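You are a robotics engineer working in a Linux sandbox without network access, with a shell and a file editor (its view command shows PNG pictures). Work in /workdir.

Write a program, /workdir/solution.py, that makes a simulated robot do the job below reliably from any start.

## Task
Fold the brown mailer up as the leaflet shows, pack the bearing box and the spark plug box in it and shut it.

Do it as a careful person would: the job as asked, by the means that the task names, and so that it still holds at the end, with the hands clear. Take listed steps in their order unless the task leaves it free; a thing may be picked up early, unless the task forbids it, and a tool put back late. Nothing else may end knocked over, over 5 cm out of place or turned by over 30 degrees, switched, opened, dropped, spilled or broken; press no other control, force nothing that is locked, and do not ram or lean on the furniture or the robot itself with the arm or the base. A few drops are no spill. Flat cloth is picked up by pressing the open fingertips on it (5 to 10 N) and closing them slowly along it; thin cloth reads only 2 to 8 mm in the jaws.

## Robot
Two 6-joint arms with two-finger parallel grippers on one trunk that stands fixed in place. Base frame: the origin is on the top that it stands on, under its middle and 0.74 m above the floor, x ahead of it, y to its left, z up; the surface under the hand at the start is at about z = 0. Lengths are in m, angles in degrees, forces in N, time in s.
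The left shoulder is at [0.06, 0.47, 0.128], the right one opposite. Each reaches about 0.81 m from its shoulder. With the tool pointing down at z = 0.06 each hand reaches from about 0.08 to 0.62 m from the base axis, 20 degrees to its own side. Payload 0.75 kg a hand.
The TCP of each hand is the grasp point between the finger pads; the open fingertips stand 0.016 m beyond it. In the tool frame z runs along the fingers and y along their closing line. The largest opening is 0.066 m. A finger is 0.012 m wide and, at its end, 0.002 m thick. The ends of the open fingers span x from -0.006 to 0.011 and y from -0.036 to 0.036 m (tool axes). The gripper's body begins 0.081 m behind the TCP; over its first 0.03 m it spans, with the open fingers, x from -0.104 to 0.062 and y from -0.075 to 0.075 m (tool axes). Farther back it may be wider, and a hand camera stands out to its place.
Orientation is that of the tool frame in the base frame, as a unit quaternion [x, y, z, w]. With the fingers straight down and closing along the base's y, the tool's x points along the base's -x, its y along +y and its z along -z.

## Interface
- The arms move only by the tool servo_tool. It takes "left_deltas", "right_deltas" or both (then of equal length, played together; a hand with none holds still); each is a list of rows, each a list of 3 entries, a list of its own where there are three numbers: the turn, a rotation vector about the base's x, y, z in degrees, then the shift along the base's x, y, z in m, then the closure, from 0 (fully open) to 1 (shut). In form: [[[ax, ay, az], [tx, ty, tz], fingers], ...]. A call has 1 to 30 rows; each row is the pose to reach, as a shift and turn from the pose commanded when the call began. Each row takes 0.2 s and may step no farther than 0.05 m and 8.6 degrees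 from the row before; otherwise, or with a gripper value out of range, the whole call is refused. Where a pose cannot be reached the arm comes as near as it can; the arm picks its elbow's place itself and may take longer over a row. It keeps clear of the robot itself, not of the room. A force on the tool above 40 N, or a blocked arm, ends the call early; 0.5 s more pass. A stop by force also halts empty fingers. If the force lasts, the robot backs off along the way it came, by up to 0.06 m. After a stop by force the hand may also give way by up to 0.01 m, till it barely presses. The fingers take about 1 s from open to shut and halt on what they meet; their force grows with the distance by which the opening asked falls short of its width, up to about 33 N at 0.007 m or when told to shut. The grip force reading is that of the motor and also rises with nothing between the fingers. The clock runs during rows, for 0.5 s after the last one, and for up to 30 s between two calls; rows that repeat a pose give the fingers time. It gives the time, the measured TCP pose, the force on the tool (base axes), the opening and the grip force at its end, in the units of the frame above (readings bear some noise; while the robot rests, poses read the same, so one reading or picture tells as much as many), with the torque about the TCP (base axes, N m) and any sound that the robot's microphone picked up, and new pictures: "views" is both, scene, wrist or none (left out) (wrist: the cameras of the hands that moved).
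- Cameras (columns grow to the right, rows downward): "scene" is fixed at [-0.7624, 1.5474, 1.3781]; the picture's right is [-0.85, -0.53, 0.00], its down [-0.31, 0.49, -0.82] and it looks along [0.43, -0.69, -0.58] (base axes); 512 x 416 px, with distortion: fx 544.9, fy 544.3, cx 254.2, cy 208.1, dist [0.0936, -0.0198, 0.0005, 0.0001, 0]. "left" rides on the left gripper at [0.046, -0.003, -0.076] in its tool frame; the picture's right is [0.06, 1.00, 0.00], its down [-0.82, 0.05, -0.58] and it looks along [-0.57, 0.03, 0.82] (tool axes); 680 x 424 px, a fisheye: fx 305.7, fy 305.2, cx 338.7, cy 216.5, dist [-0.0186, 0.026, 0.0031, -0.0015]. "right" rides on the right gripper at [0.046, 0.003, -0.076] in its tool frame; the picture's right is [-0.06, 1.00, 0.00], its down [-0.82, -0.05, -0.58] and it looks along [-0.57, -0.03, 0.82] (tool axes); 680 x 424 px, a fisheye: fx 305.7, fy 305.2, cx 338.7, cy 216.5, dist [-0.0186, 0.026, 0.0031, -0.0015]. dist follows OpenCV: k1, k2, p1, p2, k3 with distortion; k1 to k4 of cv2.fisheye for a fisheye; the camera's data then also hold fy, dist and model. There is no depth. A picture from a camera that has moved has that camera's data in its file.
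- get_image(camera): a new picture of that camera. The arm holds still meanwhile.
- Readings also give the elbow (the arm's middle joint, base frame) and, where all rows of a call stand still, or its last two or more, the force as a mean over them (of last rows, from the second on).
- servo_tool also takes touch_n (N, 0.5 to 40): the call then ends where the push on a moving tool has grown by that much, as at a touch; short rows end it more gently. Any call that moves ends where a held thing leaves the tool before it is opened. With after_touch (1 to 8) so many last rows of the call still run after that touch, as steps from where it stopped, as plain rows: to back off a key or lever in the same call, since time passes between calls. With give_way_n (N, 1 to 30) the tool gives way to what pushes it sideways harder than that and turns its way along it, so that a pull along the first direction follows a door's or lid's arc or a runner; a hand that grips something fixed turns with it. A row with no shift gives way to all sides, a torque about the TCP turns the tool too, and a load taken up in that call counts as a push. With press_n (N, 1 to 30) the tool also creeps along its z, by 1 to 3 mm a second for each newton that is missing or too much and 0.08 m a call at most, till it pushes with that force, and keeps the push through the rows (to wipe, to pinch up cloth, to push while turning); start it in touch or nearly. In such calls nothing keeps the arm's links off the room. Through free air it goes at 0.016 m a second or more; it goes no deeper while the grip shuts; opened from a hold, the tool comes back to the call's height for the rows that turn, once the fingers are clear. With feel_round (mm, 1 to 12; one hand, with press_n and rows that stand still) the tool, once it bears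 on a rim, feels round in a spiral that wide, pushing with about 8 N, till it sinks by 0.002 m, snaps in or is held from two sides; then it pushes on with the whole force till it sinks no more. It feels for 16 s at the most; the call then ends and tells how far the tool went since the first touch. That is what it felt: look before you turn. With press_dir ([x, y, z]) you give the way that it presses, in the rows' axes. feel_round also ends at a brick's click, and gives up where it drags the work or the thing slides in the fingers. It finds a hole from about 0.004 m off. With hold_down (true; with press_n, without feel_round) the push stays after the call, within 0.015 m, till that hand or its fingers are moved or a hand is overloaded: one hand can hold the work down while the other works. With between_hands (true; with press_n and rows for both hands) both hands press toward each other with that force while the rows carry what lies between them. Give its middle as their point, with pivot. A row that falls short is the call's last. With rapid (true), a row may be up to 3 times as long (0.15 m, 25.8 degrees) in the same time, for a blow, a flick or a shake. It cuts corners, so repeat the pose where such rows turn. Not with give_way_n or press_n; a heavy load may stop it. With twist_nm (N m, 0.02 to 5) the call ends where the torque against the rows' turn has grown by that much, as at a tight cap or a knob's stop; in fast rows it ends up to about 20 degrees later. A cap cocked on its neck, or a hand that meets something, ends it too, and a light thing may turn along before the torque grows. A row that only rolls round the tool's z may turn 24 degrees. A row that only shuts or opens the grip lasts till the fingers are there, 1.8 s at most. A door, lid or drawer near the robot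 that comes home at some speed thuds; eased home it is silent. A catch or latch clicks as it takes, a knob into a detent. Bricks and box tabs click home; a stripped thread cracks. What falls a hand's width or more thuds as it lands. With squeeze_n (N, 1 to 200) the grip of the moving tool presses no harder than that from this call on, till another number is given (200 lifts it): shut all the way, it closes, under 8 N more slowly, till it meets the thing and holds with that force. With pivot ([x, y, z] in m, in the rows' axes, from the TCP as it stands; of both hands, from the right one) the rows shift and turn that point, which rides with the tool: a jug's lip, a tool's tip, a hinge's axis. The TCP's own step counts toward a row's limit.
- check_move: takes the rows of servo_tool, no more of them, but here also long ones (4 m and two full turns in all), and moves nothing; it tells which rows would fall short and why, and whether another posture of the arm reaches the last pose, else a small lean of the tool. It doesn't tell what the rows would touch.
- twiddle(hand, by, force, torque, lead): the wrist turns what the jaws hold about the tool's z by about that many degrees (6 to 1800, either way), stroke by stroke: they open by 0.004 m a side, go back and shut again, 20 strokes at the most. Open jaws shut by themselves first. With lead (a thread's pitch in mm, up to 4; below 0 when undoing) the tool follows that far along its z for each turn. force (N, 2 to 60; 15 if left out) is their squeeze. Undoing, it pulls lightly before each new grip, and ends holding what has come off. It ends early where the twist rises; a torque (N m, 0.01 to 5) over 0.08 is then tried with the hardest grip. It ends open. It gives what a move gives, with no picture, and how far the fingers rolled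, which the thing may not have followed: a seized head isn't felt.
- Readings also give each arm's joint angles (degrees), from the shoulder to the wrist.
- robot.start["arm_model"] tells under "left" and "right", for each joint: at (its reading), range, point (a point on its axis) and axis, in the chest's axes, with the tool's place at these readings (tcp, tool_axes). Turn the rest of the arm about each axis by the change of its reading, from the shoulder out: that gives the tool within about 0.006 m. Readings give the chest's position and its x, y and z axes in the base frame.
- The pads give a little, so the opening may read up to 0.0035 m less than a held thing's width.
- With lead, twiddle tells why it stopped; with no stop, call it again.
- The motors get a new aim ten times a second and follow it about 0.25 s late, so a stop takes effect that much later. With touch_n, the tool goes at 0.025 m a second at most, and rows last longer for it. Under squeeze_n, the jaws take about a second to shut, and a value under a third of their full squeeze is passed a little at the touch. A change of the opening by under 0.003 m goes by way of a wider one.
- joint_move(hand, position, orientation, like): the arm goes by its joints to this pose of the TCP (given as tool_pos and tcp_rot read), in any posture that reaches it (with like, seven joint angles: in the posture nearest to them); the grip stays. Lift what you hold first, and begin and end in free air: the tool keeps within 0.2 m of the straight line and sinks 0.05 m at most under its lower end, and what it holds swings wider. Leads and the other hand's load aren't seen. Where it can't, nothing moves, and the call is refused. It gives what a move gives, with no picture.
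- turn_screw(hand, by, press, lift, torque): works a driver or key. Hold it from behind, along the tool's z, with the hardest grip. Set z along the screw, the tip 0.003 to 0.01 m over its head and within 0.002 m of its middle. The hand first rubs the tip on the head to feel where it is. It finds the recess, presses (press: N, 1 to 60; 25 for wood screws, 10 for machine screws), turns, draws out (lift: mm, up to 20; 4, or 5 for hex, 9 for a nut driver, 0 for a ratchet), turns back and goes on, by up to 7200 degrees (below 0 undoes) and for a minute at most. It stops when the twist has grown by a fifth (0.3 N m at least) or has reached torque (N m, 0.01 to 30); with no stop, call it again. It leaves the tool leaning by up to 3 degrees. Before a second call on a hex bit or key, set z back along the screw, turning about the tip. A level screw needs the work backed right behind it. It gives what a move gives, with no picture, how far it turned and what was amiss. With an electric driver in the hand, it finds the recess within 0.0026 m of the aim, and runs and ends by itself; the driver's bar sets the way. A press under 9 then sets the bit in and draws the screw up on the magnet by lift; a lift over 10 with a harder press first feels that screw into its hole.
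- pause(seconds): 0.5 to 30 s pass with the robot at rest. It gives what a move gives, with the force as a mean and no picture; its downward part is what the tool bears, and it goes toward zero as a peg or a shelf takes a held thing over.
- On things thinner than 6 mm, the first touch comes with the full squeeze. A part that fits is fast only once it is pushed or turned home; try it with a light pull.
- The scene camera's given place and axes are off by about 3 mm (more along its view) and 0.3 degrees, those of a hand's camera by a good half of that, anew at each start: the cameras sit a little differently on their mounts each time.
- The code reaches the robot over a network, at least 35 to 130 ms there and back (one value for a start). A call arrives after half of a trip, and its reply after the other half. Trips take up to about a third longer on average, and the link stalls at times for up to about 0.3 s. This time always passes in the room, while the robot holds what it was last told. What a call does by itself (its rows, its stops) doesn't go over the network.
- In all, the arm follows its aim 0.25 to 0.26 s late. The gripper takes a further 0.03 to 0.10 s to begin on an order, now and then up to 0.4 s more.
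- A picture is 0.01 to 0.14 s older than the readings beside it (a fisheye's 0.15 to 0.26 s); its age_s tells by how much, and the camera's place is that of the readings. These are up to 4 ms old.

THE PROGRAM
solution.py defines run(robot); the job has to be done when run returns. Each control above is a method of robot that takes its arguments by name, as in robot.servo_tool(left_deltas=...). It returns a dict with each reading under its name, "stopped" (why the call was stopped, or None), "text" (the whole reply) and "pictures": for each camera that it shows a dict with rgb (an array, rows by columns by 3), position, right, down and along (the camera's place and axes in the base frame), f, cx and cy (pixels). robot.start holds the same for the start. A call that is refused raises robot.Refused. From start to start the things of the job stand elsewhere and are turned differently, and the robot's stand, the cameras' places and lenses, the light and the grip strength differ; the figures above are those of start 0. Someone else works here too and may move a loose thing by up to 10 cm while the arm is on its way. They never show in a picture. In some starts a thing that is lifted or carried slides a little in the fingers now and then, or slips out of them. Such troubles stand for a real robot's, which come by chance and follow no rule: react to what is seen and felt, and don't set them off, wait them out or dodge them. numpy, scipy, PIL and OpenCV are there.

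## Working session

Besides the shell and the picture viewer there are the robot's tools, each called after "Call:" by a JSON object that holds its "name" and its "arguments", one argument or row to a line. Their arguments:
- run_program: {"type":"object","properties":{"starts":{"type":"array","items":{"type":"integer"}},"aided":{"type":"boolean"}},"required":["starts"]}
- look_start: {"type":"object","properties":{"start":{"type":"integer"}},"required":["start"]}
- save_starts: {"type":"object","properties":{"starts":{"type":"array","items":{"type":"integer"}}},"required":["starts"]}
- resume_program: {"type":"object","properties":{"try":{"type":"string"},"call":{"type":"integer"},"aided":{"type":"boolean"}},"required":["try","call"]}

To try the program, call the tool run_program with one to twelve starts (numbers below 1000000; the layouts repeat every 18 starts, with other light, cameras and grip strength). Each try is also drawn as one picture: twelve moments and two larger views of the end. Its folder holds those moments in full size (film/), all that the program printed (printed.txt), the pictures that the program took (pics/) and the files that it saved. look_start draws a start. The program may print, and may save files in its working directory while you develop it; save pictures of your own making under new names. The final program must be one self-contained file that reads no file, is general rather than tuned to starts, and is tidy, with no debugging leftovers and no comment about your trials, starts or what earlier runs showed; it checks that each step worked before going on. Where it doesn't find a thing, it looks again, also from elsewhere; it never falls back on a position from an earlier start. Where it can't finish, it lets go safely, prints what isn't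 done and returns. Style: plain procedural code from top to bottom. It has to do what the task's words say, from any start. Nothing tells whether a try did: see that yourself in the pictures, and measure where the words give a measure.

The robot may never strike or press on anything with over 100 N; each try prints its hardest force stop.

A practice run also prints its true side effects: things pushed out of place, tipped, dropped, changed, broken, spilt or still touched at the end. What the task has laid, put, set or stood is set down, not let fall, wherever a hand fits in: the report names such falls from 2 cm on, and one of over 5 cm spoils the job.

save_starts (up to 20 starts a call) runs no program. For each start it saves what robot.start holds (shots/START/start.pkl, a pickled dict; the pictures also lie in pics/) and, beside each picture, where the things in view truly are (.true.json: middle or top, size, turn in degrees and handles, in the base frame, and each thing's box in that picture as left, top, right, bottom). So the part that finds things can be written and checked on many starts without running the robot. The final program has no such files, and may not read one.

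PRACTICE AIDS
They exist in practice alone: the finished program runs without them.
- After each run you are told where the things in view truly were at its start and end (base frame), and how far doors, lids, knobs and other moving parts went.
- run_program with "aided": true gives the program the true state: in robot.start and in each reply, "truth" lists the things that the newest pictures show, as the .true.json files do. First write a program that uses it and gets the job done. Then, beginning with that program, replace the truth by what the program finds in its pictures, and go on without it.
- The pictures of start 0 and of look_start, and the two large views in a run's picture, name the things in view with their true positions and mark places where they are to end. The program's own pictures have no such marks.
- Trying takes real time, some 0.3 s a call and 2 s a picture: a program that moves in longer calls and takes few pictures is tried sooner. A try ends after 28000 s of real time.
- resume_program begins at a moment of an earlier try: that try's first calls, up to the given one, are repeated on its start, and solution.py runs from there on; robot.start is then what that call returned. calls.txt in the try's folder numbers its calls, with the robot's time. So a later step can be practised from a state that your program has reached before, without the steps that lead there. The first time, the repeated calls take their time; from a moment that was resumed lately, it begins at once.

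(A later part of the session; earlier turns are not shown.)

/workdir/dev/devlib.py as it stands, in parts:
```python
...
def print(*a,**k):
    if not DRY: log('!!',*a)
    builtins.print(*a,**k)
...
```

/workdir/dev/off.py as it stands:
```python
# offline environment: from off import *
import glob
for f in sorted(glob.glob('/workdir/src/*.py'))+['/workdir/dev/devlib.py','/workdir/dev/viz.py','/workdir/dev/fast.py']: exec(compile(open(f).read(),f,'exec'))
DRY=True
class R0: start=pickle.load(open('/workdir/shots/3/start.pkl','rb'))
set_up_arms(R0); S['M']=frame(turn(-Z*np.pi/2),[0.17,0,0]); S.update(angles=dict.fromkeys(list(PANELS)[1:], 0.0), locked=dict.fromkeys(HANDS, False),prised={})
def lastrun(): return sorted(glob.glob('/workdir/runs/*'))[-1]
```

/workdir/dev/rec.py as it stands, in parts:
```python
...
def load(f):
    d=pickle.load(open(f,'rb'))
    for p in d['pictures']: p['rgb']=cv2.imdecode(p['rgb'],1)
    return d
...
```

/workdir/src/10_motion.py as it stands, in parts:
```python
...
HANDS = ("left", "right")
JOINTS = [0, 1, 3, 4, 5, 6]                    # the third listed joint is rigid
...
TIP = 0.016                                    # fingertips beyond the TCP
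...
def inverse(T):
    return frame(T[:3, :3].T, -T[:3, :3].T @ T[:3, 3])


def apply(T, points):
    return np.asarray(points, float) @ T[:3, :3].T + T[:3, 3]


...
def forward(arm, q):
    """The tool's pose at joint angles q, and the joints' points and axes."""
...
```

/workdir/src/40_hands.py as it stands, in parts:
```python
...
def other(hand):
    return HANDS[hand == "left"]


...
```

```bash
cd /workdir; for s in 2 3; do echo "### $s"; cut -c1-135 runs/068_start$s/log.txt | grep -v -e "^>" -e "\.press" -e "fold_ear" -e "held thing left" | sed 's/the force on the tool passed its limit//; s/(the readings.*//' ; done
```

```text
### 2
    find_boxes bb 16 (226,321,135) e(-2,1,1) [0.97, 0.0]
    find_boxes spb 16 (177,-281,137) e(-2,2,-0) [0.96]
    look_at_box bb 18 (225,321,45) e(-3,1,1) [0.96]
    look_at_box bb 20 (225,321,45) e(-3,1,1) [0.96]
    look_at_box bb 32 (210,345,-0) e(-3,1,1) [0.96]
    look_at_box spb 35 (178,-282,136) e(-1,1,-1) [0.94]
    look_at_box spb 48 (206,-345,1) e(-1,1,1) [0.94]
  slide_blank n=59 t=125 (200,29,135) e(1,0,0.1) [1% 286/290] 
    65  stopped in row 18 (right hand):  at 40 N 
!! turn the blank round: stopped in row 18 (right hand):  at 40 N 
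  carry_out n=75 t=167 (114,49,172) e(2,0,0.7) [2% 278/283] 
  slide_blank n=87 t=200 (146,38,-141) e(1,-1,0.6) [2% 292/298] 
  slide_blank n=98 t=229 (128,9,-92) e(-1,-1,0.0) [2% 300/304] 
  slide_blank n=109 t=254 (111,52,-91) e(-1,-0,0.1) [2% 295/298] 
    118  stopped in row 6 (left hand):  at 40 N 
!! fold the back wall: stopped in row 6 (left hand):  at 40 N 
  carry_out n=129 t=305 (107,56,-92) e(-1,-1,0.2) [2% 292/295] 
  lift_edge n=144 t=350 (101,58,-93) e(-0,-2,0.9) [2% 152/152] 
  lift_edge n=153 t=376 (100,59,-94) e(-0,-2,0.4) [2% 153/153] lid=13
  start_back_wall n=168 t=421 (102,58,-94) e(0,-2,0.4) [2% 267/272] bw=32
  slide_blank n=178 t=446 (191,56,-89) e(-1,-2,0.3) [2% 282/287] bw=29
  slide_blank n=189 t=472 (208,51,-89) e(-2,-2,0.2) [2% 287/289] 
  BAD lift_edge n=205 t=524 (208,51,-89) e(-1,-5,2.2) [9% 138/141] fw=1/5
  RECOVER n=205 t=524 (210,50,-91) e(-1,-3,0.4) [4% 135/138] tf=107?
  lift_edge n=218 t=563 (210,50,-91) e(-1,-3,0.1) [2% 136/140] fw=26
  raise_front_wall n=233 t=614 (219,49,-92) e(-2,-2,0.7) [2% 298/299] fw=76 tf=91?
  raise_back_wall n=253 t=688 (217,49,-92) e(-2,-2,0.2) [5% 269/288] bw=88? lid=1/15 tf=90/-1 lbe=-8 rbe=-8? rlw=13/1
  slide_blank n=264 t=717 (252,3,-91) e(-1,-0,-0.1) [3% 270/283] lid=0? tf=76/-1 llw=11/1 rlw=13/1
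      .raise 349 [0 1 1 88 82 74 74] tip 76 -2 107 F 0 1 0 op 30/0 M 0 1 2 t0
      .raise 352 [0 1 1 88 82 74 74] tip 170 -3 74 F 1 -2 -6 op 30/0 M 0 1 2 t0
      .raise 354 [0 1 1 88 82 74 74] tip 218 6 169 F -1 0 -2 op 30/0 M 0 1 2 t0
  raise_side n=359 t=1051 (254,5,-89) e(-1,-1,0.7) [1% 333/338] 
      .raise 369 [90 6 5 90 90 74 74] tip 76 0 108 F 1 0 0 op 30/0 M 0 2 2 t0
      .raise 372 [49 1 1 88 82 74 74] tip 170 -1 74 F 1 -3 -4 op 30/0 M 0 2 2 t0
      .raise 374 [49 1 1 88 82 74 74] tip 218 8 168 F 0 4 0 op 30/0 M 0 2 2 t0
  raise_side n=379 t=1110 (255,5,-89) e(-1,-1,-0.0) [1% 335/340] row=49
  erect_wall n=392 t=1152 (255,5,-89) e(-1,-1,-0.1) [1% 285/294] fw=82?
  erect_wall n=413 t=1238 (255,4,-89) e(-1,-1,-0.1) [1% 336/345] bw=87?
      .roll_ 422 [78 11 23 88 87 82 84] tip 123 -15 82 F 2 0 1 op 40/0 M -1 2 2 t0
      .roll_ 424 [90 16 27 90 90 82 84] tip 102 -16 77 F -1 2 3 op 39/0 M -1 2 2 t0
      .roll_ 426 [90 25 40 91 91 82 84] tip 97 -16 72 F 5 -1 3 op 40/1 M -1 2 2 t0
      .roll_ 428 [87 73 38 89 89 82 84] tip 97 -17 60 F 1 1 3 op 40/0 M -1 2 2 t0
      .roll_ 430 [88 85 66 89 89 83 84] tip 99 -17 48 F -1 1 2 op 41/3 M -1 2 2 t0
      .roll_ 432 [89 86 80 89 89 83 84] tip 100 -18 38 F -7 -1 4 op 42/4 M -1 2 2 t0
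      .roll_ 435 [88 79 71 89 89 83 84] tip 85 -15 27 F -3 2 1 op 40/0 M -1 2 2 t0
      .roll_ 437 [88 78 68 89 89 83 84] tip 79 -15 30 F -1 0 -2 op 33/1 M -1 2 2 t0
      .pinch 445 [89 82 76 89 89 83 84] tip 79 -15 11 F 1 -1 0 op 34/1 M 0 1 2 t0
      .pinch 447 [89 83 82 89 89 83 84] tip 83 -15 10 F 5 -2 0 op 27/0 M 0 1 2 t0
      .pinch 449 [89 79 90 89 89 83 84] tip 85 -15 10 F 1 -1 -1 op 21/4 M 0 1 2 t0
      .pinch 453 [90 70 106 90 90 83 84] tip 88 -16 12 F 1 -1 -3 op 16/2 M -1 1 3 t1
      .pinch 455 [90 70 108 90 90 83 84] tip 88 -15 12 F -2 1 0 op 12/2 M -1 1 3 t1
      .pinch 457 [89 68 102 89 89 83 84] tip 87 -15 15 F -6 2 -3 op 22/1 M -1 1 2 t0
    492 click, click 
  lock_side n=507 t=1384 (253,5,-89) e(-1,-2,-0.1) [1% 311/323] bw=83? lid=16? rfe=81/90 row=89 rwt=57/79 riw=99
      .raise 519 [90 6 5 90 90 83 84] tip -76 -1 106 F -3 0 -1 op 30/0 M 3 3 2 t0
      .raise 522 [49 1 1 87 90 83 84] tip -171 0 74 F -1 1 -2 op 30/0 M 3 3 2 t0
      .raise 524 [49 1 1 87 90 83 84] tip -218 8 168 F 2 2 -1 op 30/0 M 3 3 2 t0
  raise_side n=530 t=1447 (254,7,-89) e(-1,-2,-0.3) [1% 311/321] low=47 rfe=79/90 rwt=56/79
  erect_wall n=543 t=1489 (255,7,-89) e(-2,-1,-0.2) [1% 342/348] fw=91? rwt=56/78
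      .roll_ 551 [79 10 21 89 88 91 84] tip -123 -15 82 F 0 1 1 op 40/0 M 2 2 2 t0
      .roll_ 553 [90 16 25 90 90 91 84] tip -103 -16 78 F -7 0 -1 op 39/0 M 2 2 2 t0
      .roll_ 555 [90 31 37 90 90 91 84] tip -97 -16 72 F 0 3 5 op 40/0 M 2 2 2 t0
      .roll_ 557 [88 70 35 89 89 91 84] tip -96 -17 61 F -3 2 2 op 40/0 M 2 2 2 t0
      .roll_ 559 [88 92 53 89 89 91 84] tip -98 -17 48 F -5 -1 2 op 41/2 M 2 2 2 t0
      .roll_ 561 [89 93 69 90 90 91 84] tip -100 -18 40 F 6 0 8 op 42/4 M 2 2 2 t0
      .roll_ 564 [89 90 63 90 89 91 84] tip -87 -15 26 F 3 1 3 op 40/1 M 2 2 2 t0
      .roll_ 566 [88 88 58 89 89 91 84] tip -80 -16 29 F 4 0 0 op 33/1 M 2 2 2 t0
      .pinch 568 [89 92 65 90 89 91 84] tip -79 -16 12 F -6 -2 -2 op 34/0 M 2 2 2 t0
      .pinch 570 [89 93 70 90 89 91 85] tip -82 -16 12 F -4 -2 0 op 27/2 M 2 2 2 t0
      .pinch 572 [89 80 88 90 89 91 85] tip -85 -16 13 F 0 0 2 op 21/5 M 2 2 2 t0
      .pinch 574 [90 71 103 90 90 91 85] tip -87 -16 12 F -1 1 -2 op 15/3 M 2 2 2 t0
      .pinch 578 [90 79 101 90 90 91 85] tip -90 -16 11 F 6 2 -3 op 11/0 M 2 2 2 t0
      .pinch 580 [90 79 101 90 90 91 85] tip -87 -15 15 F 7 2 -1 op 22/0 M 2 2 2 t0
    585 click, click 
  lock_side n=601 t=1577 (256,11,-89) e(-2,-2,0.7) [1% 336/364] low=84/90 lwt=74/82 liw=88/98 rwt=58/78
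    look_at_box bb 603 (210,345,-1) e(-3,1,0) [0.96]
    look_at_box bb 617 (259,34,1) e(-1,1,1) [0.98]
  pack n=620 t=1624 (257,9,-89) e(-1,-1,0.8) [7% 345/355] lbe=81/90 lwt=71/82 liw=89/98 rwt=59/78
    look_at_box spb 622 (206,-345,1) e(-1,1,1) [0.94]
    look_at_box spb 636 (255,-26,1) e(-1,1,0) [0.95]
  BAD pack n=639 t=1670 (257,9,-89) e(-1,-1,0.8) [10% 355/363] lbe=81/90 lwt=71/82 liw=89/98 rwt=59/78
  BAD RECOVER n=639 t=1670 (257,9,-89) e(-1,-1,0.8) [10% 354/363] lbe=81/90 lwt=71/82 liw=89/98 rwt=59/78
  BAD pack n=642 t=1678 (257,9,-89) e(-1,-1,0.8) [22% 355/390] lbe=81/90 lwt=71/82 liw=89/98 rfe=83? rwt=59/78
  BAD RECOVER n=642 t=1678 (257,9,-89) e(-1,-1,0.8) [22% 360/393] lbe=81/90 lwt=71/82 liw=89/98 rwt=59/78
  BAD pack n=645 t=1687 (257,9,-89) e(-1,-1,0.8) [10% 357/361] lbe=81? lwt=71/82 liw=89/98 rfe=83/90 rwt=59/78
  BAD RECOVER n=645 t=1687 (257,9,-89) e(-1,-1,0.8) [11% 366/369] lwt=71/82 liw=89/98 rwt=59/78
!! pack the spark plug box: the mailer is not seen in any shape that it should have
  BAD carry_out n=654 t=1703 (257,9,-89) e(-1,-1,0.8) [10% 339/346] lbe=81/90 lwt=71/82 liw=89/98 rwt=59/78
  BAD RECOVER n=654 t=1703 (257,9,-89) e(-1,-1,0.8) [10% 344/351] lbe=81/90 lwt=71/82 liw=89/98 rwt=59/78
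  BAD carry_out n=657 t=1713 (257,9,-89) e(-1,-1,0.8) [21% 336/369] lbe=81/90 lwt=71/82 liw=89/98 rfe=83? rwt=59/78
  BAD RECOVER n=657 t=1713 (257,9,-89) e(-1,-1,0.8) [21% 368/391] lbe=81/90 lwt=71/82 liw=89/98 rwt=59/78
  BAD carry_out n=660 t=1724 (257,9,-89) e(-1,-1,0.8) [11% 357/358] lbe=81? lwt=71/82 liw=89/98 rfe=83/90 rwt=59/78
  BAD RECOVER n=660 t=1724 (257,9,-89) e(-1,-1,0.8) [11% 357/358] lwt=71/82 liw=89/98 rwt=59/78
!! Not done, with all that follows it: the mailer is not seen in any shape that it should have
END 666 real 2361 cpu 74
### 3
    find_boxes bb 15 (238,-273,-1) e(1,2,0) [0.0, 0.0, 0.96]
    find_boxes spb 15 (207,305,140) e(1,2,1) [0.97]
    look_at_box bb 17 (239,-273,-1) e(2,2,0) [0.96]
    look_at_box bb 29 (209,-346,0) e(1,3,0) [0.95]
    look_at_box spb 31 (207,305,140) e(1,2,1) [0.91]
    look_at_box spb 44 (210,346,-0) e(0,2,-0) [0.94]
  slide_blank n=54 t=108 (114,50,-92) e(-3,2,-0.3) [3% 297/299] 
  lift_edge n=68 t=150 (111,49,-94) e(-3,2,0.5) [3% 154/154] lid=9
  start_back_wall n=85 t=195 (112,49,-94) e(-3,3,0.4) [2% 274/287] bw=33? lid=13
  slide_blank n=95 t=220 (201,48,-92) e(-3,3,0.2) [2% 273/279] bw=30? lid=10?
  lift_edge n=113 t=274 (204,49,-93) e(-3,3,-0.2) [5% 133/137] tf=-7?
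  lift_edge n=125 t=311 (207,49,-95) e(-4,3,-0.1) [3% 139/142] fw=15
  raise_front_wall n=140 t=362 (205,49,-95) e(-3,2,-0.3) [2% 337/355] fw=87 lfe=-0/-18 rfe=-18
  slide_blank n=151 t=389 (212,52,-92) e(-3,3,0.1) [2% 330/359] tf=-2?
  raise_back_wall n=171 t=462 (211,51,-92) e(-3,3,0.3) [2% 364/376] bw=87? lbe=-9 rbe=-9?
  slide_blank n=182 t=490 (248,2,-91) e(-2,2,-0.2) [3% 327/338] 
      .raise 266 [0 0 0 90 88 79 75] tip 74 -1 108 F 0 2 1 op 30/0 M 1 -2 2 t0
      .raise 269 [0 0 0 90 88 79 75] tip 169 -1 75 F 0 -1 -4 op 30/0 M 1 -2 2 t0
      .raise 271 [0 0 0 90 88 79 75] tip 218 8 168 F -2 6 1 op 30/0 M 1 -2 2 t0
  raise_side n=276 t=817 (248,2,-91) e(-2,3,0.0) [2% 318/332] 
      .raise 289 [0 1 1 90 87 79 75] tip 76 -1 108 F 0 1 2 op 30/0 M 1 -3 2 t0
      .raise 292 [0 1 1 90 87 79 75] tip 169 -1 75 F 0 0 -3 op 30/0 M 1 -3 2 t0
      .raise 294 [0 1 1 90 87 79 75] tip 217 7 169 F 0 -3 -4 op 30/0 M 1 -3 2 t0
  raise_side n=299 t=880 (248,3,-91) e(-2,3,0.2) [2% 323/339] 
      .raise 310 [90 6 5 90 90 79 75] tip 77 -1 107 F 1 1 1 op 30/0 M 2 -1 2 t0
      .raise 313 [49 1 1 90 88 79 75] tip 169 -1 74 F -3 2 -3 op 30/0 M 2 -1 2 t0
      .raise 315 [49 1 1 90 88 79 75] tip 218 6 169 F 1 -3 -3 op 30/0 M 2 -1 2 t0
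  raise_side n=320 t=940 (250,3,-90) e(-2,3,-0.3) [2% 320/339] row=48
  erect_wall n=333 t=982 (249,3,-90) e(-3,2,-0.3) [2% 311/328] fw=89?
  erect_wall n=356 t=1069 (249,3,-90) e(-3,3,-0.3) [2% 352/361] bw=88?
      .roll_ 364 [79 10 22 90 88 89 78] tip 123 -16 83 F -1 0 2 op 40/0 M 2 -3 2 t0
      .roll_ 366 [90 16 26 90 90 89 78] tip 103 -16 79 F 0 4 2 op 40/0 M 2 -3 2 t0
      .roll_ 368 [90 30 39 90 91 89 78] tip 97 -16 72 F -5 3 6 op 40/0 M 2 -3 2 t0
      .roll_ 370 [87 68 39 90 89 89 78] tip 97 -16 61 F 1 2 3 op 40/0 M 2 -3 2 t0
      .roll_ 372 [88 66 77 90 89 89 79] tip 97 -16 50 F -1 2 4 op 41/2 M 2 -3 2 t0
      .roll_ 374 [89 62 100 90 89 89 79] tip 100 -17 40 F -1 -2 3 op 42/4 M 2 -3 2 t0
      .roll_ 377 [89 57 97 90 89 89 80] tip 88 -15 26 F -3 3 1 op 40/0 M 2 -3 2 t0
      .roll_ 379 [88 56 92 90 89 89 80] tip 80 -15 29 F -5 2 -1 op 33/0 M 2 -3 2 t0
      .pinch 388 [89 59 98 90 89 89 80] tip 80 -15 12 F 7 -2 0 op 34/1 M 2 -3 2 t0
      .pinch 390 [89 58 106 90 89 89 80] tip 83 -15 10 F -2 1 1 op 26/0 M 2 -3 2 t0
      .pinch 392 [90 59 111 90 89 89 81] tip 86 -15 10 F -2 2 -1 op 20/2 M 2 -3 2 t0
      .pinch 394 [90 59 117 90 90 89 81] tip 90 -16 8 F -5 2 -1 op 16/1 M 2 -3 2 t0
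      .pinch 396 [90 60 120 90 90 89 81] tip 91 -17 5 F -5 0 -3 op 11/1 M 2 -3 2 t0
      .pinch 398 [90 57 116 90 90 89 81] tip 90 -17 7 F -6 1 -4 op 22/0 M 2 -3 3 t1
  lock_side n=458 t=1216 (248,4,-90) e(-3,2,-0.2) [2% 320/331] bw=83? row=51 rwt=56/35 riw=50/72
    463  stopped in row 11 (right hand):  at 40 N 
!! lock the right side: stopped in row 11 (right hand):  at 40 N 
  carry_out n=472 t=1249 (255,-3,-90) e(-2,3,-0.1) [2% 292/308] row=46 rwt=55/33 riw=53/70
      .roll_ 481 [46 33 70 90 88 89 84] tip 123 -15 82 F 3 -1 0 op 40/0 M 2 -3 2 t0
      .roll_ 483 [51 34 71 90 88 89 84] tip 100 -16 79 F -3 2 2 op 40/0 M 2 -3 2 t0
      .roll_ 485 [52 37 77 90 88 89 84] tip 96 -17 69 F -5 1 1 op 40/0 M 2 -3 2 t0
      .roll_ 487 [50 53 66 90 88 89 84] tip 96 -17 66 F 3 -1 13 op 40/1 M 2 -3 2 t0
      .roll_ 489 [48 65 54 90 87 89 85] tip 96 -17 65 F 6 -5 28 op 41/1 M 2 -3 2 t0
    490  stopped in row 3 (right hand):  at 50 N 
!! lock the right side: stopped in row 3 (right hand):  at 50 N 
  carry_out n=501 t=1308 (255,2,-90) e(-3,3,-0.2) [2% 311/326] lfe=80 rfe=100/90 rwt=52/35 riw=53/70
      .roll_ 510 [47 35 70 90 87 86 85] tip 122 -15 84 F -5 3 3 op 40/0 M 3 -3 2 t0
      .roll_ 512 [47 35 70 90 87 86 85] tip 100 -15 79 F -5 3 2 op 40/0 M 3 -3 2 t0
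      .roll_ 514 [45 38 74 90 87 86 85] tip 97 -18 70 F 4 -1 -1 op 40/0 M 3 -3 2 t0
      .roll_ 516 [42 55 66 90 88 86 85] tip 96 -18 64 F 8 -1 7 op 40/0 M 2 -3 2 t0
      .roll_ 518 [35 79 42 90 80 86 86] tip 100 -17 60 F 18 -8 19 op 41/1 M 2 -3 2 t0
      .roll_ 520 [8 72 81 83 87 88 88] tip 109 -17 33 F 11 -3 1 op 40/0 M 2 -3 2 t0
      .roll_ 523 [14 74 100 91 91 88 88] tip 87 -15 25 F -5 1 1 op 40/0 M 2 -3 2 t0
      .roll_ 525 [16 72 98 94 94 88 87] tip 80 -15 27 F -1 0 -2 op 33/0 M 2 -3 2 t0
      .pinch 533 [18 77 103 90 90 87 86] tip 79 -15 12 F 7 -3 0 op 34/0 M 3 -3 2 t0
      .pinch 535 [18 76 104 90 90 87 86] tip 82 -15 11 F 9 -2 0 op 26/0 M 3 -3 2 t0
      .pinch 537 [18 75 104 91 91 87 86] tip 85 -15 12 F 8 -2 -1 op 20/0 M 3 -3 2 t0
      .pinch 539 [18 76 106 90 89 87 86] tip 88 -15 9 F -7 2 2 op 15/0 M 2 -3 2 t0
      .pinch 541 [16 77 106 90 88 87 86] tip 91 -16 8 F -8 2 2 op 11/0 M 2 -3 2 t0
      .pinch 543 [14 77 107 90 88 87 86] tip 90 -16 9 F 3 -2 -4 op 22/0 M 2 -3 2 t0
  lock_side n=603 t=1459 (255,2,-90) e(-2,3,-0.1) [2% 311/321] row=15 rwt=82/49 riw=38/72
!! Not done, with all that follows it: lock the right side
END 609 real 1936 cpu 33
```

```bash
cd /workdir; for s in 4 5 7 8 9; do echo "### $s"; cut -c1-125 runs/068_start$s/log.txt | awk '/lock the right side lock_side/{n++} n<2' | grep -v -e "^>" -e "\.press" -e "held thing left" -e "look_at_box" -e find_boxes -e slide_blank -e "^!!" -e BAD| awk '/\.raise/{k++; if(k%3!=1) next} /\.pinch/{j++; if(j%6!=5) next} /\.roll/{i++; if(i%8!=2 && i%8!=4 && i%8!=6) next} {print}' | sed 's/the force on the tool passed its limit//; s/(the readings.*//; s/ n=[0-9]* t=[0-9]*//; s/ \[[0-9]% [0-9/]*\]//' ; done
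```

```text
### 4
    53  stopped in row 9 (left hand):  at 40 N 
  carry_out (150,-51,-0) e(2,2,-0.1) liw=-5? rfe=96/0
  lift_edge (107,53,-91) e(-2,-0,0.2) lid=2 liw=-5? rfe=97/0
    115  stopped in row 6 (left hand):  at 40 N 
  carry_out (105,56,-92) e(-2,1,-0.6) liw=-4/-0
  start_back_wall (105,56,-92) e(-2,1,-0.6) bw=36
  lift_edge (206,53,-91) e(-2,-0,-0.7) tf=-8?
  lift_edge (207,53,-92) e(-2,0,-0.5) 
  lift_edge (208,53,-92) e(-2,1,-0.2) 
  lift_edge (207,53,-92) e(-2,-0,-0.2) 
n.py", line 1679, in run
    try: globals().get('experiment',_run)(robot)
  File "solution.py", line 1586, in run
    do_job()
  File "solution.py", line 1566, in do_job
    bend("front wall", 72, raise_front_wall)
  File "solution.py", line 1555, in bend
    carry_out(f"fold the {flap}", lambda: S["angles"][flap] >= least, step, *arguments)
  File "solution.py", line 1673, in carry_out
    _carry_out(what,done,logged,*a)
  File "solution.py", line 1548, in carry_out
    withdraw()
  File "solution.py", line 1008, in withdraw
    move(hand, pose, step=0.002, opening=S[hand]["opening"])
  File "solution.py", line 1661, in move
    _move(hand,*a,**k); fr=sys._getframe(1)
  File "solution.py", line 254, in move
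    play({hand: fill(hand, stops, step, opening)}, **options)
  File "solution.py", line 223, in play
    reply = S["robot"].servo_tool(**rows, **{"views": "none", **options})
  File "solution.py", line 1611, in g
    out=f(**kw); s._calls+=1; s.take(out)
Refused: row 1 steps farther than a row can; nothing moved

END 209 real 675 cpu 14
### 5
    72  stopped in row 8 (left hand):  at 40 N 
  carry_out (134,-62,19) e(-0,1,-0.6) 
  lift_edge (106,48,-90) e(-1,-0,-0.4) 
    135  stopped in row 7 (left hand):  at 40 N 
  carry_out (104,50,-91) e(-1,2,-0.5) 
  lift_edge (99,51,-92) e(-1,-0,-0.4) lid=12
  start_back_wall (101,51,-93) e(-0,2,-0.6) bw=33
  lift_edge (206,52,-92) e(0,1,-0.4) fw=19
  raise_front_wall (206,52,-92) e(1,1,-0.5) fw=88 lfe=-12 rfe=-13
  raise_back_wall (205,52,-92) e(-0,1,-0.2) bw=87? tf=-2 lbe=-8 rbe=-8?
  fold_ear (250,3,-91) e(1,0,-0.8) bw=76? rbe=87
  fold_ear (251,3,-91) e(2,1,-0.8) fw=78? rfe=88
  fold_ear (251,4,-91) e(1,-0,-0.7) lbe=87
  fold_ear (251,4,-91) e(1,0,-0.7) lfe=90
      .raise 333 [0 1 1 89 88 78 75] tip 77 -1 108 F 5 -3 -2 op 30/0 M -3 0 2 t0
  raise_side (252,5,-91) e(1,-0,-0.6) 
      .raise 354 [90 6 5 90 90 78 75] tip 76 -1 108 F 4 -3 -1 op 30/1 M -2 0 2 t0
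  raise_side (252,6,-90) e(1,0,-1.1) row=49
  erect_wall (253,6,-90) e(1,1,-1.1) fw=89?
  erect_wall (253,6,-90) e(1,1,-0.9) bw=88?
      .roll_ 409 [91 24 12 100 93 88 66] tip 104 -15 78 F 3 0 3 op 39/0 M -2 -1 2 t0
      .roll_ 413 [90 64 17 92 100 88 66] tip 95 -16 66 F 8 -2 8 op 40/0 M -2 -1 2 t0
      .roll_ 417 [89 41 89 89 91 87 65] tip 95 -15 55 F -1 -2 20 op 41/4 M -2 -1 2 t0
      .pinch 439 [89 27 110 89 89 87 67] tip 74 -13 36 F -8 1 20 op 37/30 M -3 -1 2 t0
    446  stopped in row 8 (right hand):  at 45 N 
  carry_out (248,22,-92) e(-1,-0,-0.5) fw=83? bw=82? lid=-9? tf=4? llw=-10/1 rfe=103/89 rbe=25/84 r
### 7
    71  stopped in row 7 (left hand):  at 40 N 
  carry_out (111,50,-91) e(3,4,-0.6) 
  lift_edge (106,51,-92) e(3,3,0.2) lid=5
  start_back_wall (108,50,-92) e(4,3,-0.8) bw=35 lid=10 tf=-4?
  lift_edge (207,53,-92) e(4,3,-0.2) fw=18 tf=-9?
  raise_front_wall (207,54,-92) e(4,3,-0.3) fw=88 tf=-6? lfe=-12 rfe=-13
  raise_back_wall (206,53,-92) e(4,3,-0.0) bw=87? tf=-2 lbe=-9 rbe=-9?
  fold_ear (251,2,-91) e(4,4,-0.3) bw=75? rbe=86/89
  fold_ear (251,2,-91) e(4,3,-0.4) fw=77? rfe=88
  fold_ear (251,2,-91) e(4,3,-0.3) lbe=87
  fold_ear (250,1,-91) e(4,2,-0.3) lfe=88
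      .raise 267 [0 0 0 89 89 77 76] tip 76 -1 108 F 2 1 0 op 30/0 M -6 -2 2 t0
  raise_side (251,3,-91) e(4,3,0.0) 
      .raise 288 [1 -1 0 88 89 77 76] tip 75 -1 107 F 1 0 0 op 30/0 M -5 -3 2 t0
  raise_side (251,3,-91) e(4,3,0.1) 
      .raise 309 [0 1 3 88 89 77 76] tip 75 0 107 F 2 -1 -2 op 30/0 M -6 -3 2 t0
  raise_side (251,4,-91) e(4,3,-0.8) 
      .raise 332 [90 6 7 89 89 77 76] tip 76 0 107 F 4 -1 -1 op 30/0 M -6 -3 2 t0
  raise_side (253,5,-90) e(4,4,-0.5) row=49 riw=7/3
  erect_wall (253,5,-90) e(4,4,-0.5) fw=87?
  erect_wall (253,5,-90) e(4,4,-0.4) bw=88?
      .roll_ 386 [90 25 12 90 90 88 87] tip 103 -15 78 F -1 0 4 op 39/0 M -4 -4 2 t0
      .roll_ 390 [87 93 11 89 89 88 87] tip 98 -16 59 F 4 1 3 op 40/0 M -4 -4 2 t0
      .roll_ 394 [89 98 62 89 89 88 87] tip 100 -17 41 F -5 0 4 op 41/5 M -4 -4 2 t0
      .pinch 421 [90 69 109 90 90 88 87] tip 91 -15 12 F -3 3 -1 op 12/0 M -3 -4 2 t0
    428 click, click 
  lock_side (251,3,-91) e(5,3,-0.7) row=90 rwt=83 riw=97
      .raise 455 [90 6 5 90 90 87 87] tip -76 -1 106 F -3 -2 -1 op 30/0 M -3 -1 2 t0
  raise_side (253,5,-91) e(4,3,-0.4) low=47
      .roll_ 476 [90 16 30 90 90 87 87] tip -102 -15 77 F -4 1 2 op 40/0 M -4 -2 2 t0
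      .roll_ 480 [86 76 38 89 89 87 87] tip -98 -16 59 F -2 2 3 op 40/0 M -4 -2 2 t0
      .roll_ 484 [89 97 64 89 89 87 87] tip -100 -17 40 F 10 1 7 op 41/4 M -4 -3 2 t0
      .pinch 501 [90 80 99 90 90 87 87] tip -89 -16 12 F -3 -2 -6 op 12/0 M -3 -2 2 t0
  lock_side (254,9,-92) e(3,3,0.2) lbe=82/90 low=84/90 lwt=76/85 liw=88/95
      .roll_ 576 [90 85 95 90 90 87 86] tip -100 -17 78 F 0 1 2 op 40/0 M -5 -2 2 t0
      .roll_ 580 [90 85 95 90 90 87 86] tip -98 -20 56 F 0 0 -1 op 40/0 M -5 -2 2 t0
      .roll_ 584 [90 85 95 90 90 87 86] tip -103 -19 34 F 4 -1 0 op 41/2 M -5 -2 2 t0
      .pinch 599 [90 85 94 90 90 87 86] tip -91 -17 5 F 2 0 -4 op 12/1 M -5 -2 2 t0
  lock_side (256,11,-92) e(3,3,-0.5) lbe=82/90 lwt=71/87 rfe=82/90
      .roll_ 673 [90 87 93 90 90 87 86] tip -100 -17 78 F 1 0 0 op 40/0 M -5 -2 2 t0
      .roll_ 677 [90 87 93 90 90 87 86] tip -99 -20 56 F -4 -1 0 op 40/0 M -5 -2 2 t0
      .roll_ 681 [90 87 93 90 90 87 86] tip -104 -18 34 F 4 -1 0 op 41/2 M -5 -2 2 t0
      .pinch 696 [90 87 93 90 90 87 86] tip -91 -17 6 F 8 2 -2 op 12/0 M -4 -2 2 t0
  lock_side (257,13,-93) e(3,3,-0.0) lbe=82/90 lwt=72/88 liw=90 rfe=81/90
      .roll_ 770 [90 88 91 90 90 87 86] tip -100 -16 80 F 5 4 2 op 40/0 M -4 -2 2 t0
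      .roll_ 774 [90 88 91 90 90 87 86] tip -99 -20 53 F 0 -1 -3 op 40/0 M -4 -2 2 t0
      .roll_ 778 [90 88 91 90 90 87 86] tip -103 -19 35 F 7 1 0 op 41/3 M -4 -2 2 t0
      .pinch 793 [90 89 91 90 90 87 86] tip -91 -16 7 F 1 -1 -3 op 11/1 M -4 -3 2 t0
  lock_side (257,14,-93) e(4,3,-0.4) lbe=82/90 lwt=65/89 rfe=81/90
END 862 real 2807 cpu 40
### 8
    102  stopped in row 6 (left hand):  at 40 N 
  carry_out (112,51,-90) e(-1,6,0.6) 
  lift_edge (109,50,-92) e(-1,6,0.1) lid=4
  start_back_wall (110,50,-92) e(-1,7,0.2) bw=34 lid=8
  lift_edge (209,52,-92) e(-2,6,0.2) fw=16 tf=-8?
  raise_front_wall (209,52,-92) e(-2,6,0.1) fw=85 tf=0? lfe=-15 rfe=-15
  raise_back_wall (208,53,-92) e(-2,5,-0.0) bw=88? lbe=-12 rbe=-12?
  fold_ear (252,2,-91) e(-1,6,0.3) bw=75? rbe=89
  fold_ear (253,2,-91) e(-2,6,0.3) fw=79? rfe=86
  fold_ear (253,2,-91) e(-1,6,0.3) lbe=87
  fold_ear (252,1,-91) e(-1,5,0.3) lfe=86
      .raise 304 [0 1 1 88 89 79 72] tip 76 0 107 F -2 3 1 op 30/0 M 1 -5 2 t0
  raise_side (253,1,-91) e(-1,6,0.3) 
      .raise 327 [90 6 5 90 91 79 72] tip 76 0 108 F 1 2 0 op 30/1 M 1 -5 2 t0
  raise_side (254,0,-90) e(-1,5,0.7) row=50
  erect_wall (255,1,-90) e(-2,6,0.7) fw=89?
  erect_wall (255,1,-90) e(-2,6,0.7) bw=89?
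      .roll_ 382 [90 17 27 90 90 88 87] tip 103 -15 79 F 4 1 0 op 39/0 M 2 -6 2 t0
      .roll_ 386 [88 75 35 89 89 88 87] tip 96 -16 60 F 2 2 2 op 40/0 M 2 -6 2 t0
      .roll_ 390 [89 98 64 89 89 88 87] tip 100 -17 40 F -7 0 3 op 42/5 M 2 -6 2 t0
    411 click, click 
      .pinch 414 [90 80 99 90 90 88 87] tip 89 -15 10 F -12 4 -2 op 11/1 M 1 -6 2 t0
  lock_side (256,1,-90) e(-1,7,-0.2) row=89 rwt=75/82 riw=88/98
      .raise 451 [90 6 5 90 90 88 87] tip -76 -1 107 F -4 -3 -1 op 30/0 M 3 -5 2 t0
  raise_side (257,3,-90) e(-2,7,-0.2) low=47 rfe=82/90 rwt=72/82 riw=89/97
      .roll_ 473 [90 24 11 90 90 88 87] tip -105 -14 79 F -1 3 3 op 39/0 M 1 -7 2 t0
      .roll_ 477 [89 94 9 90 89 88 87] tip -98 -15 61 F -3 1 2 op 40/1 M 1 -7 2 t0
      .roll_ 481 [89 98 62 89 89 88 87] tip -99 -16 41 F 2 -1 3 op 42/6 M 1 -7 2 t0
    499 click, click 
      .pinch 500 [90 82 98 90 90 88 87] tip -89 -16 10 F 14 4 -2 op 11/0 M 2 -7 2 t0
  lock_side (258,7,-90) e(-3,6,0.7) low=84/90 lwt=76/83 liw=88/97 rfe=82/90 rwt=68/83
END 570 real 1919 cpu 64
### 9
  lift_edge (105,53,-91) e(1,4,0.1) lid=3
  lift_edge (104,54,-92) e(0,4,0.4) lid=15
  start_back_wall (107,54,-92) e(0,4,0.5) bw=31
  RECOVER (205,56,-93) e(-3,5,0.3) bw=36/28 lid=-5/14 lfe=13/0 lbe=13/0 liw=-11/-0
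  raise_front_wall (204,54,-93) e(-1,4,0.3) fw=88 lid=17? lfe=1/-13 rfe=-13
  raise_back_wall (204,54,-92) e(-1,4,0.6) bw=88? lbe=-8 rbe=-7?
  fold_ear (254,4,-89) e(-1,5,0.0) bw=75? lid=13? rbe=80 rlw=6
  fold_ear (254,4,-89) e(-1,5,0.1) fw=78? rfe=87
  fold_ear (253,3,-89) e(0,4,0.0) tf=2? lbe=87
  fold_ear (253,3,-89) e(0,4,0.1) lfe=87
      .raise 230 [0 1 1 88 81 78 74] tip 75 -1 108 F 1 1 0 op 31/0 M 0 -4 2 t0
  raise_side (253,3,-89) e(-0,5,0.1) tf=-2?
      .raise 250 [90 6 5 90 90 78 74] tip 76 0 107 F 3 0 -1 op 31/0 M -1 -4 2 t0
  raise_side (254,4,-89) e(0,5,0.3) row=49
  erect_wall (254,4,-89) e(0,5,0.2) fw=87?
  erect_wall (254,3,-89) e(-0,5,0.3) bw=87?
      .roll_ 305 [90 17 27 90 91 88 65] tip 101 -15 79 F -1 2 1 op 40/0 M 0 -5 2 t0
      .roll_ 309 [87 58 41 89 92 88 66] tip 95 -16 62 F -2 3 6 op 41/1 M 0 -5 2 t0
      .roll_ 313 [88 38 94 89 89 88 66] tip 96 -15 52 F -1 -3 16 op 42/5 M 0 -5 2 t0
      .pinch 334 [89 26 110 90 89 88 67] tip 75 -13 34 F -9 0 16 op 38/22 M -1 -5 2 t0
    341  stopped in row 7 (right hand):  at 40 N 
  carry_out (251,18,-90) e(-2,4,0.4) fw=82? lid=-15? llw=-15/1 liw=-7/0 rfe=12/89 rbe=23/81 rlw=8/2
```

```bash
cd /workdir/dev; cat k.py; cat t35.py | head -30; export OMP_NUM_THREADS=1; python3 k.py 068_start2 110 122; python3 k.py 068_start2 60 66;  python3 k.py 068_start0 36 40 left
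```

```text
# k.py run first last : calls with tips and forces
from off import *
run=sorted(glob.glob(f'/workdir/runs/{sys.argv[1]}*'))[-1]; A,arms=pickle.load(open(run+'/all.pkl','rb'))
np.set_printoptions(precision=0)
for n,k,names,goals,M,r in A:
    if int(sys.argv[2])<=n<=int(sys.argv[3]) and k!='get_image':
        who=[x for x in names if x.split(':')[0] not in('play','move','travel','wait','g')][:2]; o=[]
        for h in (sys.argv[4:] or HANDS):
            q=np.radians(r[h+'_joint angles'])[JOINTS]; T=forward(arms[h],q+arms[h]['offset'])[0]
            o.append(f"{h[0]} {1000*apply(inverse(M)@T,[0.00275,0,TIP])} F{M[:3,:3].T@r[h+'_contact_force']} op{r[h+'_opening']*1000:.0f}/{r[h+'_finger_force']:.0f}"+(f' q{np.degrees(q)}' if os.environ.get('Q') else ''))
        print(n,f"t{r['time']:.0f}",*who,*o,(r['stopped'] or '')[:50],r.get('heard') or '')
from off import *
np.set_printoptions(precision=1)
for run in sorted(glob.glob('/workdir/runs/'+sys.argv[1])):
    A,arms=pickle.load(open(run+'/all.pkl','rb')); L={int(m[1]):m[2] for m in re.finditer(r'lift_edge n=(\d+).*?\)(.*)',open(run+'/log.txt').read())}
    o=[]
    for n,k,names,goals,M,r in A:
        nm=' '.join(names)
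        if 'lift_edge' in nm and ('raise_side' in nm or len(sys.argv)>2):
            if k=='servo_tool' and 'look' not in nm and 'travel' not in nm and 'settle' not in nm:
                h=min(HANDS,key=lambda h:abs(r[h+'_opening']-0.03)); q=np.radians(r[h+'_joint angles'])[JOINTS]; T=inverse(M)@forward(arms[h],q+arms[h]['offset'])[0]
                tips=[1000*apply(T,[0.00275,s*(r[h+'_opening']/2+0.001),TIP]) for s in(-1,1)]; t=min(tips,key=lambda t:t[2]); F=M[:3,:3].T@r[h+'_contact_force']; j=0 if 'raise_side' in nm else 1
                o.append(f"({abs(t[j]):.1f},{t[2]:.1f}|{F[j]:.0f},{F[2]:.0f}){'!'*bool(r['stopped'])}")
                if r['stopped']: print(run[-6:],n,*o); o=[]
            if n in L or (k=='get_image' and n+1 not in L): print(run[-6:],n,*o[:-1],L.get(n)); o=[]
110 t260 hold_down:959 start_back_wall:1144 l [-78.  18. 124.] F[2. 1. 6.] op0/16 r [215.  37. 188.] F[-3.  2.  0.] op66/0  
111 t264 hold_down:959 start_back_wall:1144 l [-22. -29.  90.] F[-0. -0. -1.] op0/16 r [215.  37. 188.] F[-3.  0. -0.] op66/0  
112 t266 hold_down:960 start_back_wall:1144 l [ 6.  8. 15.] F[ 2. -1.  1.] op0/16 r [215.  37. 187.] F[-3. -0.  0.] op66/0  
113 t269 hold_down:962 start_back_wall:1144 l [ 8. 12.  4.] F[ 0. -1. 18.] op0/16 r [215.  37. 187.] F[-3.  1. -0.] op66/0  
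114 t273 prise_up:1108 lift_edge:1123 l [ 7. 12.  4.] F[ 2. -0. 17.] op0/16 r [ 95. 205.  75.] F[12. -9. -3.] op30/0  
115 t275 prise_up:1109 lift_edge:1123 l [ 7. 12.  4.] F[ 2.  0. 17.] op0/16 r [ 95. 205.  10.] F[ 3. -2.  0.] op30/0  
116 t276 settle:295 prise_up:1110 l [ 8. 12.  5.] F[ 1. -1. 17.] op0/16 r [ 95. 206.  10.] F[ 4. -4. -0.] op30/0  
117 t280 prise_up:1111 lift_edge:1123 l [ 8. 11.  4.] F[ 0. -1. 19.] op0/16 r [ 96. 200.   4.] F[9. 9. 4.] op32/5  
118 t281 prise_up:1112 lift_edge:1123 l [ 8. 10.  6.] F[-2. -1.  0.] op0/0 r [ 96. 198.   4.] F[10. -8. -0.] op30/1 stopped in row 6 (left hand): the force on the too 
119 t283 take_up_again:200 l [ 7. 10.  5.] F[-1. -2. 16.] op0/0 r [ 96. 199.   4.] F[ 9. -6. -0.] op30/0  
120 t285 withdraw:1008 carry_out:1548 l [ 9. 11.  9.] F[ 3.  0. -4.] op0/0 r [ 96. 199.   5.] F[ 8. -6. -0.] op30/0  
121 t287 withdraw:1009 carry_out:1548 l [10. 11.  9.] F[ 8. -1.  1.] op24/0 r [ 96. 198.   5.] F[ 6. -5. -0.] op30/0  
122 t290 withdraw:1010 carry_out:1548 l [-25. -37. 100.] F[ 4. -2.  0.] op25/0 r [ 96. 199.   5.] F[ 5. -4. -0.] op30/0  
60 t129 slide_blank:1072 place:1088 l [ 34. -73. 128.] F[10. -4. -1.] op0/18 r [-50. 236.  82.] F[ 0. -2.  5.] op0/16  
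61 t133 slide_blank:1072 place:1088 l [-46. -92.  60.] F[-8.  1.  3.] op0/18 r [-41. 258.  60.] F[ 0.  1. -1.] op0/17  
62 t135 go:1070 slide_blank:1073 l [-45. -93.  11.] F[ 5. -2. -2.] op0/18 r [-40. 258.  11.] F[-2.  3. -1.] op0/16  
63 t137 go:1070 slide_blank:1074 l [-41. -93.   2.] F[10. -1.  8.] op0/18 r [-43. 261.   3.] F[-6.  3.  7.] op0/16  
64 t142 go:1070 slide_blank:1075 l [ 47. -94.   2.] F[-9.  0.  3.] op0/18 r [-162.  192.    2.] F[ 3. 12. 11.] op0/16  
65 t146 go:1070 slide_blank:1075 l [118. -36.   3.] F[0. 2. 2.] op0/18 r [-219.   62.   -1.] F[-1. -8.  3.] op0/0 stopped in row 18 (right hand): the force on the t 
66 t147 withdraw:1008 carry_out:1548 l [116. -38.   8.] F[-4.  3. -1.] op0/18 r [-220.   62.   -1.] F[-0. -8.  2.] op0/0  
36 t75 pick_up:1376 carry:1393 l [-176. -202.  101.] F[-2.  1. -3.] op66/0  
38 t78 pick_up:1380 carry:1393 l [-184. -191.   32.] F[ 5. -3.  1.] op44/0  
39 t79 pick_up:1382 carry:1393 l [-184. -191.   19.] F[ 1. -2.  3.] op45/0 stopped in row 6 (left hand): the force on the too 
40 t80 withdraw:1008 carry_out:1548 l [-183. -191.   23.] F[-2. -0. -3.] op45/0  
```

```bash
cd /workdir/dev; cat > t41.py <<'E'
from off import *
np.set_printoptions(precision=1)
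for run in sorted(glob.glob('/workdir/runs/'+sys.argv[1])):
    A,arms=pickle.load(open(run+'/all.pkl','rb')); o=[]
    for n,k,names,goals,M,r in A:
        nm=' '.join(names)
        if 'prise_up' in nm and sys.argv[2] in nm and k=='servo_tool' and 'travel' not in nm:
            h=min(HANDS,key=lambda h:abs(r[h+'_opening']-0.03)); 
            def tip(T,op): return min([1000*apply(inverse(M)@T,[0.00275,s*(op/2+0.001),TIP]) for s in(-1,1)],key=lambda t:t[2])
            q=np.radians(r[h+'_joint angles'])[JOINTS]; t=tip(forward(arms[h],q+arms[h]['offset'])[0],r[h+'_opening']); F=M[:3,:3].T@r[h+'_contact_force']; j=0 if 'raise_side' in nm else 1
            g=other(h); Fh=M[:3,:3].T@r[g+'_contact_force']; th=1000*apply(inverse(M)@forward(arms[g],np.radians(r[g+'_joint angles'])[JOINTS]+arms[g]['offset'])[0],Z*TIP)
            if 'settle' not in nm: o.append(f"({abs(t[j]):.1f},{t[2]:.1f}|{F[j]:.0f},{F[2]:.0f} o{r[h+'_opening']*1000:.0f} H{th[j]:.1f},{th[2]:.1f}|{Fh[j]:.0f},{Fh[2]:.0f}){'!'*bool(r['stopped'])}")
        elif o and 'prise_up' not in nm: print(run[-6:],n,h[0],*o[1:]); o=[]
E
export OMP_NUM_THREADS=1; python3 t41.py '068*' raise_side; echo; python3 t41.py '068*' raise_front;
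```

```text
start0 307 r (223.4,2.7|16,0 o32 H-28.7,2.5|2,23) (208.5,35.9|-9,-4 o30 H-29.5,2.7|3,21) (202.4,43.9|2,-3 o30 H-29.5,2.7|3,21)
start0 329 r (223.1,2.6|13,1 o32 H-29.6,2.1|-1,22) (213.6,34.7|-0,-1 o31 H-29.8,2.9|0,23) (203.7,46.4|4,5 o30 H-30.1,2.7|-0,22)
start0 350 r (213.0,6.6|2,2 o30 H-29.0,2.4|3,20) (209.8,33.3|-9,-4 o30 H-29.0,2.4|4,21) (202.0,42.2|-0,-1 o30 H-29.3,2.2|4,20)
start2 348 r (224.0,1.2|13,0 o32 H-29.6,2.6|-0,22) (209.5,34.5|-7,-4 o30 H-29.3,3.0|-2,21) (202.0,43.7|1,-3 o30 H-29.3,3.0|-1,21)
start2 368 r (224.1,0.6|10,2 o33 H-28.5,3.0|-1,23) (209.7,33.8|-8,-5 o30 H-29.2,2.4|0,22) (202.5,42.5|1,-1 o30 H-28.5,3.0|-1,21)
start2 518 l (223.2,2.4|-10,1 o32 H91.8,43.7|2,16) (209.7,35.2|9,-6 o30 H91.8,43.8|1,15) (202.6,42.7|-0,-1 o30 H92.4,43.3|1,16)
start3 265 r (224.0,1.7|14,2 o33 H-28.0,5.1|4,25) (209.8,35.2|-8,-5 o30 H-28.6,4.6|5,22) (202.0,42.5|2,-1 o30 H-28.5,5.4|5,22)
start3 288 r (222.8,2.9|12,-1 o33 H-28.3,5.5|1,24) (209.2,35.4|-9,-4 o30 H-28.9,5.0|2,21) (201.1,44.1|2,-2 o30 H-28.9,5.0|2,22)
start3 309 r (224.2,1.8|15,2 o33 H-26.9,4.9|-4,24) (211.3,32.9|-8,-6 o30 H-27.8,5.5|-3,24) (203.7,42.2|1,-4 o30 H-28.0,4.7|-2,24)
start5 332 r (223.6,2.3|14,-2 o32 H-29.7,1.8|-0,23) (208.9,35.4|-8,-5 o30 H-30.1,1.6|1,21) (201.3,43.1|-3,-2 o30 H-30.1,1.6|1,23)
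start5 353 r (223.3,2.5|15,2 o32 H-29.8,2.1|4,24) (208.7,34.2|-10,-6 o30 H-30.6,2.4|5,22) (203.1,41.9|1,-4 o30 H-30.8,1.9|4,22)
start7 266 r (223.8,1.1|9,0 o32 H-29.2,2.5|3,24) (209.1,36.3|-9,-3 o30 H-29.7,3.2|3,22) (202.3,43.7|-2,-4 o30 H-29.7,3.2|2,22)
start7 287 r (223.9,2.1|15,0 o32 H-28.8,3.1|-1,24) (209.2,36.3|-7,-3 o30 H-29.1,3.0|-0,24) (200.7,44.0|-0,-1 o30 H-29.1,3.0|-1,23)
start7 308 r (224.7,1.2|13,3 o32 H-29.7,2.3|7,24) (209.2,34.2|-10,-4 o30 H-29.7,2.7|5,22) (201.8,44.2|-0,-2 o30 H-29.7,2.7|5,22)
start7 331 r (222.8,4.1|15,-1 o32 H-29.6,2.6|-2,25) (209.2,34.4|-9,-4 o30 H-29.9,2.4|-1,23) (201.7,42.8|-1,-2 o30 H-29.9,2.4|-1,23)
start7 454 l (223.3,1.6|-10,1 o32 H90.6,43.6|-1,16) (208.8,35.1|6,-5 o30 H91.4,44.0|-2,16) (201.7,42.5|-2,-1 o30 H91.6,43.5|-2,15)
start8 303 r (224.7,2.6|21,2 o32 H-26.9,6.4|-1,26) (207.7,35.0|-8,-6 o30 H-26.9,6.4|-0,25) (201.0,43.3|-0,-1 o30 H-26.9,6.4|0,25)
start8 326 r (224.1,2.5|9,3 o32 H-28.0,5.5|-2,27) (209.5,34.1|-7,-4 o30 H-27.8,6.3|-1,25) (203.1,42.7|0,-3 o30 H-27.8,6.3|-1,25)
start8 450 l (222.0,3.3|-12,4 o32 H91.3,43.2|-4,17) (208.0,34.7|8,-5 o30 H91.7,43.4|-2,17) (201.2,42.2|2,-1 o30 H91.3,43.4|-2,15)
start9 229 r (224.2,1.5|12,1 o33 H-29.0,2.7|1,24) (209.1,34.8|-7,-5 o31 H-29.4,3.0|2,22) (201.4,44.0|-0,-1 o31 H-29.4,3.0|1,22)
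start9 249 r (224.4,1.5|15,-2 o33 H-29.7,2.8|3,25) (209.4,34.7|-7,-6 o31 H-29.7,2.8|4,23) (201.9,42.7|2,-0 o31 H-29.7,2.8|3,23)

start0 133 l (116.5,-0.5|-13,4 o31 H20.8,3.7|1,23) (94.0,29.8|-0,-9 o30 H22.3,4.3|1,22) (86.4,38.3|1,-3 o30 H22.3,4.3|3,22)
start0 145 l (117.6,-0.8|-13,4 o32 H20.5,4.1|3,22) (94.3,29.3|-1,-9 o30 H21.5,4.1|3,22) (87.3,38.3|-1,-2 o30 H20.5,4.1|3,23)
start0 157 l (119.2,-0.6|-13,4 o32 H18.1,4.1|3,22) (95.3,29.1|-1,-9 o30 H20.5,4.5|4,23) (86.8,39.0|0,-2 o30 H20.5,4.5|3,23)
start0 169 l (117.7,0.6|-12,-0 o32 H19.3,4.5|4,21) (109.5,29.9|-13,-8 o32 H20.7,4.4|5,22) (100.7,42.3|-14,6 o31 H20.7,4.4|4,21)
start2 201 l (117.7,-0.2|-11,3 o32 H20.8,4.2|6,25) (104.6,29.9|-2,-8 o30 H23.2,4.2|5,23) (85.5,38.1|-2,-1 o30 H23.0,3.7|4,22)
start2 214 l (108.1,0.2|-5,0 o31 H20.4,4.1|3,22) (96.5,27.5|-2,-12 o31 H20.4,4.1|3,22) (89.6,36.0|-3,-5 o31 H20.4,4.1|3,22)
start3 109 l (116.6,2.1|-12,5 o32 H20.3,5.6|3,22) (92.0,30.9|0,-8 o30 H22.7,5.7|5,22) (84.9,39.9|-1,-0 o30 H22.7,5.7|4,23)
start3 121 l (118.0,1.9|-14,4 o32 H18.7,5.2|3,22) (107.9,30.0|-12,-7 o32 H21.5,5.6|5,22) (101.2,40.3|-14,3 o32 H21.5,5.6|6,22)
start4 166 l (116.3,0.1|-13,4 o32 H19.9,5.9|4,23) (92.2,30.5|-0,-9 o30 H20.9,5.9|1,22) (85.2,37.6|-1,-3 o30 H20.9,5.9|1,23)
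start4 178 l (116.5,0.0|-11,1 o32 H20.2,6.2|3,23) (93.4,30.5|-1,-9 o30 H20.2,6.2|3,22) (85.6,39.2|-1,-1 o30 H20.2,6.2|3,24)
start4 190 l (117.9,-0.0|-11,5 o31 H18.5,5.5|3,24) (94.7,29.0|-0,-8 o30 H19.4,5.5|3,24) (86.1,38.2|-1,-2 o30 H19.4,5.5|3,24)
start4 202 l (104.7,4.8|0,2 o30 H18.5,5.5|4,24) (93.9,30.0|-0,-9 o30 H18.5,5.5|4,23) (85.8,39.8|-0,-1 o30 H18.5,5.5|3,23)
start5 198 l (117.7,-0.3|-13,2 o31 H20.9,5.3|2,22) (107.6,29.2|-12,-7 o31 H22.9,6.3|4,22) (98.8,42.1|-13,4 o31 H23.1,6.3|5,22)
start7 135 l (117.1,-0.1|-11,3 o31 H21.4,2.7|3,22) (106.5,30.9|-11,-7 o31 H22.6,2.7|4,21) (97.9,42.4|-12,3 o31 H22.6,2.7|3,22)
start8 167 l (118.3,2.3|-11,7 o31 H19.9,7.0|2,25) (107.7,31.0|-14,-6 o31 H23.0,7.0|3,23) (100.9,41.5|-15,6 o31 H23.0,7.0|4,24)
start9 98 l (115.8,-0.1|-11,4 o31 H20.8,4.1|3,22) (106.6,28.5|-13,-9 o32 H22.9,3.5|4,21) (99.3,39.3|-13,4 o32 H23.2,3.5|4,21)
```

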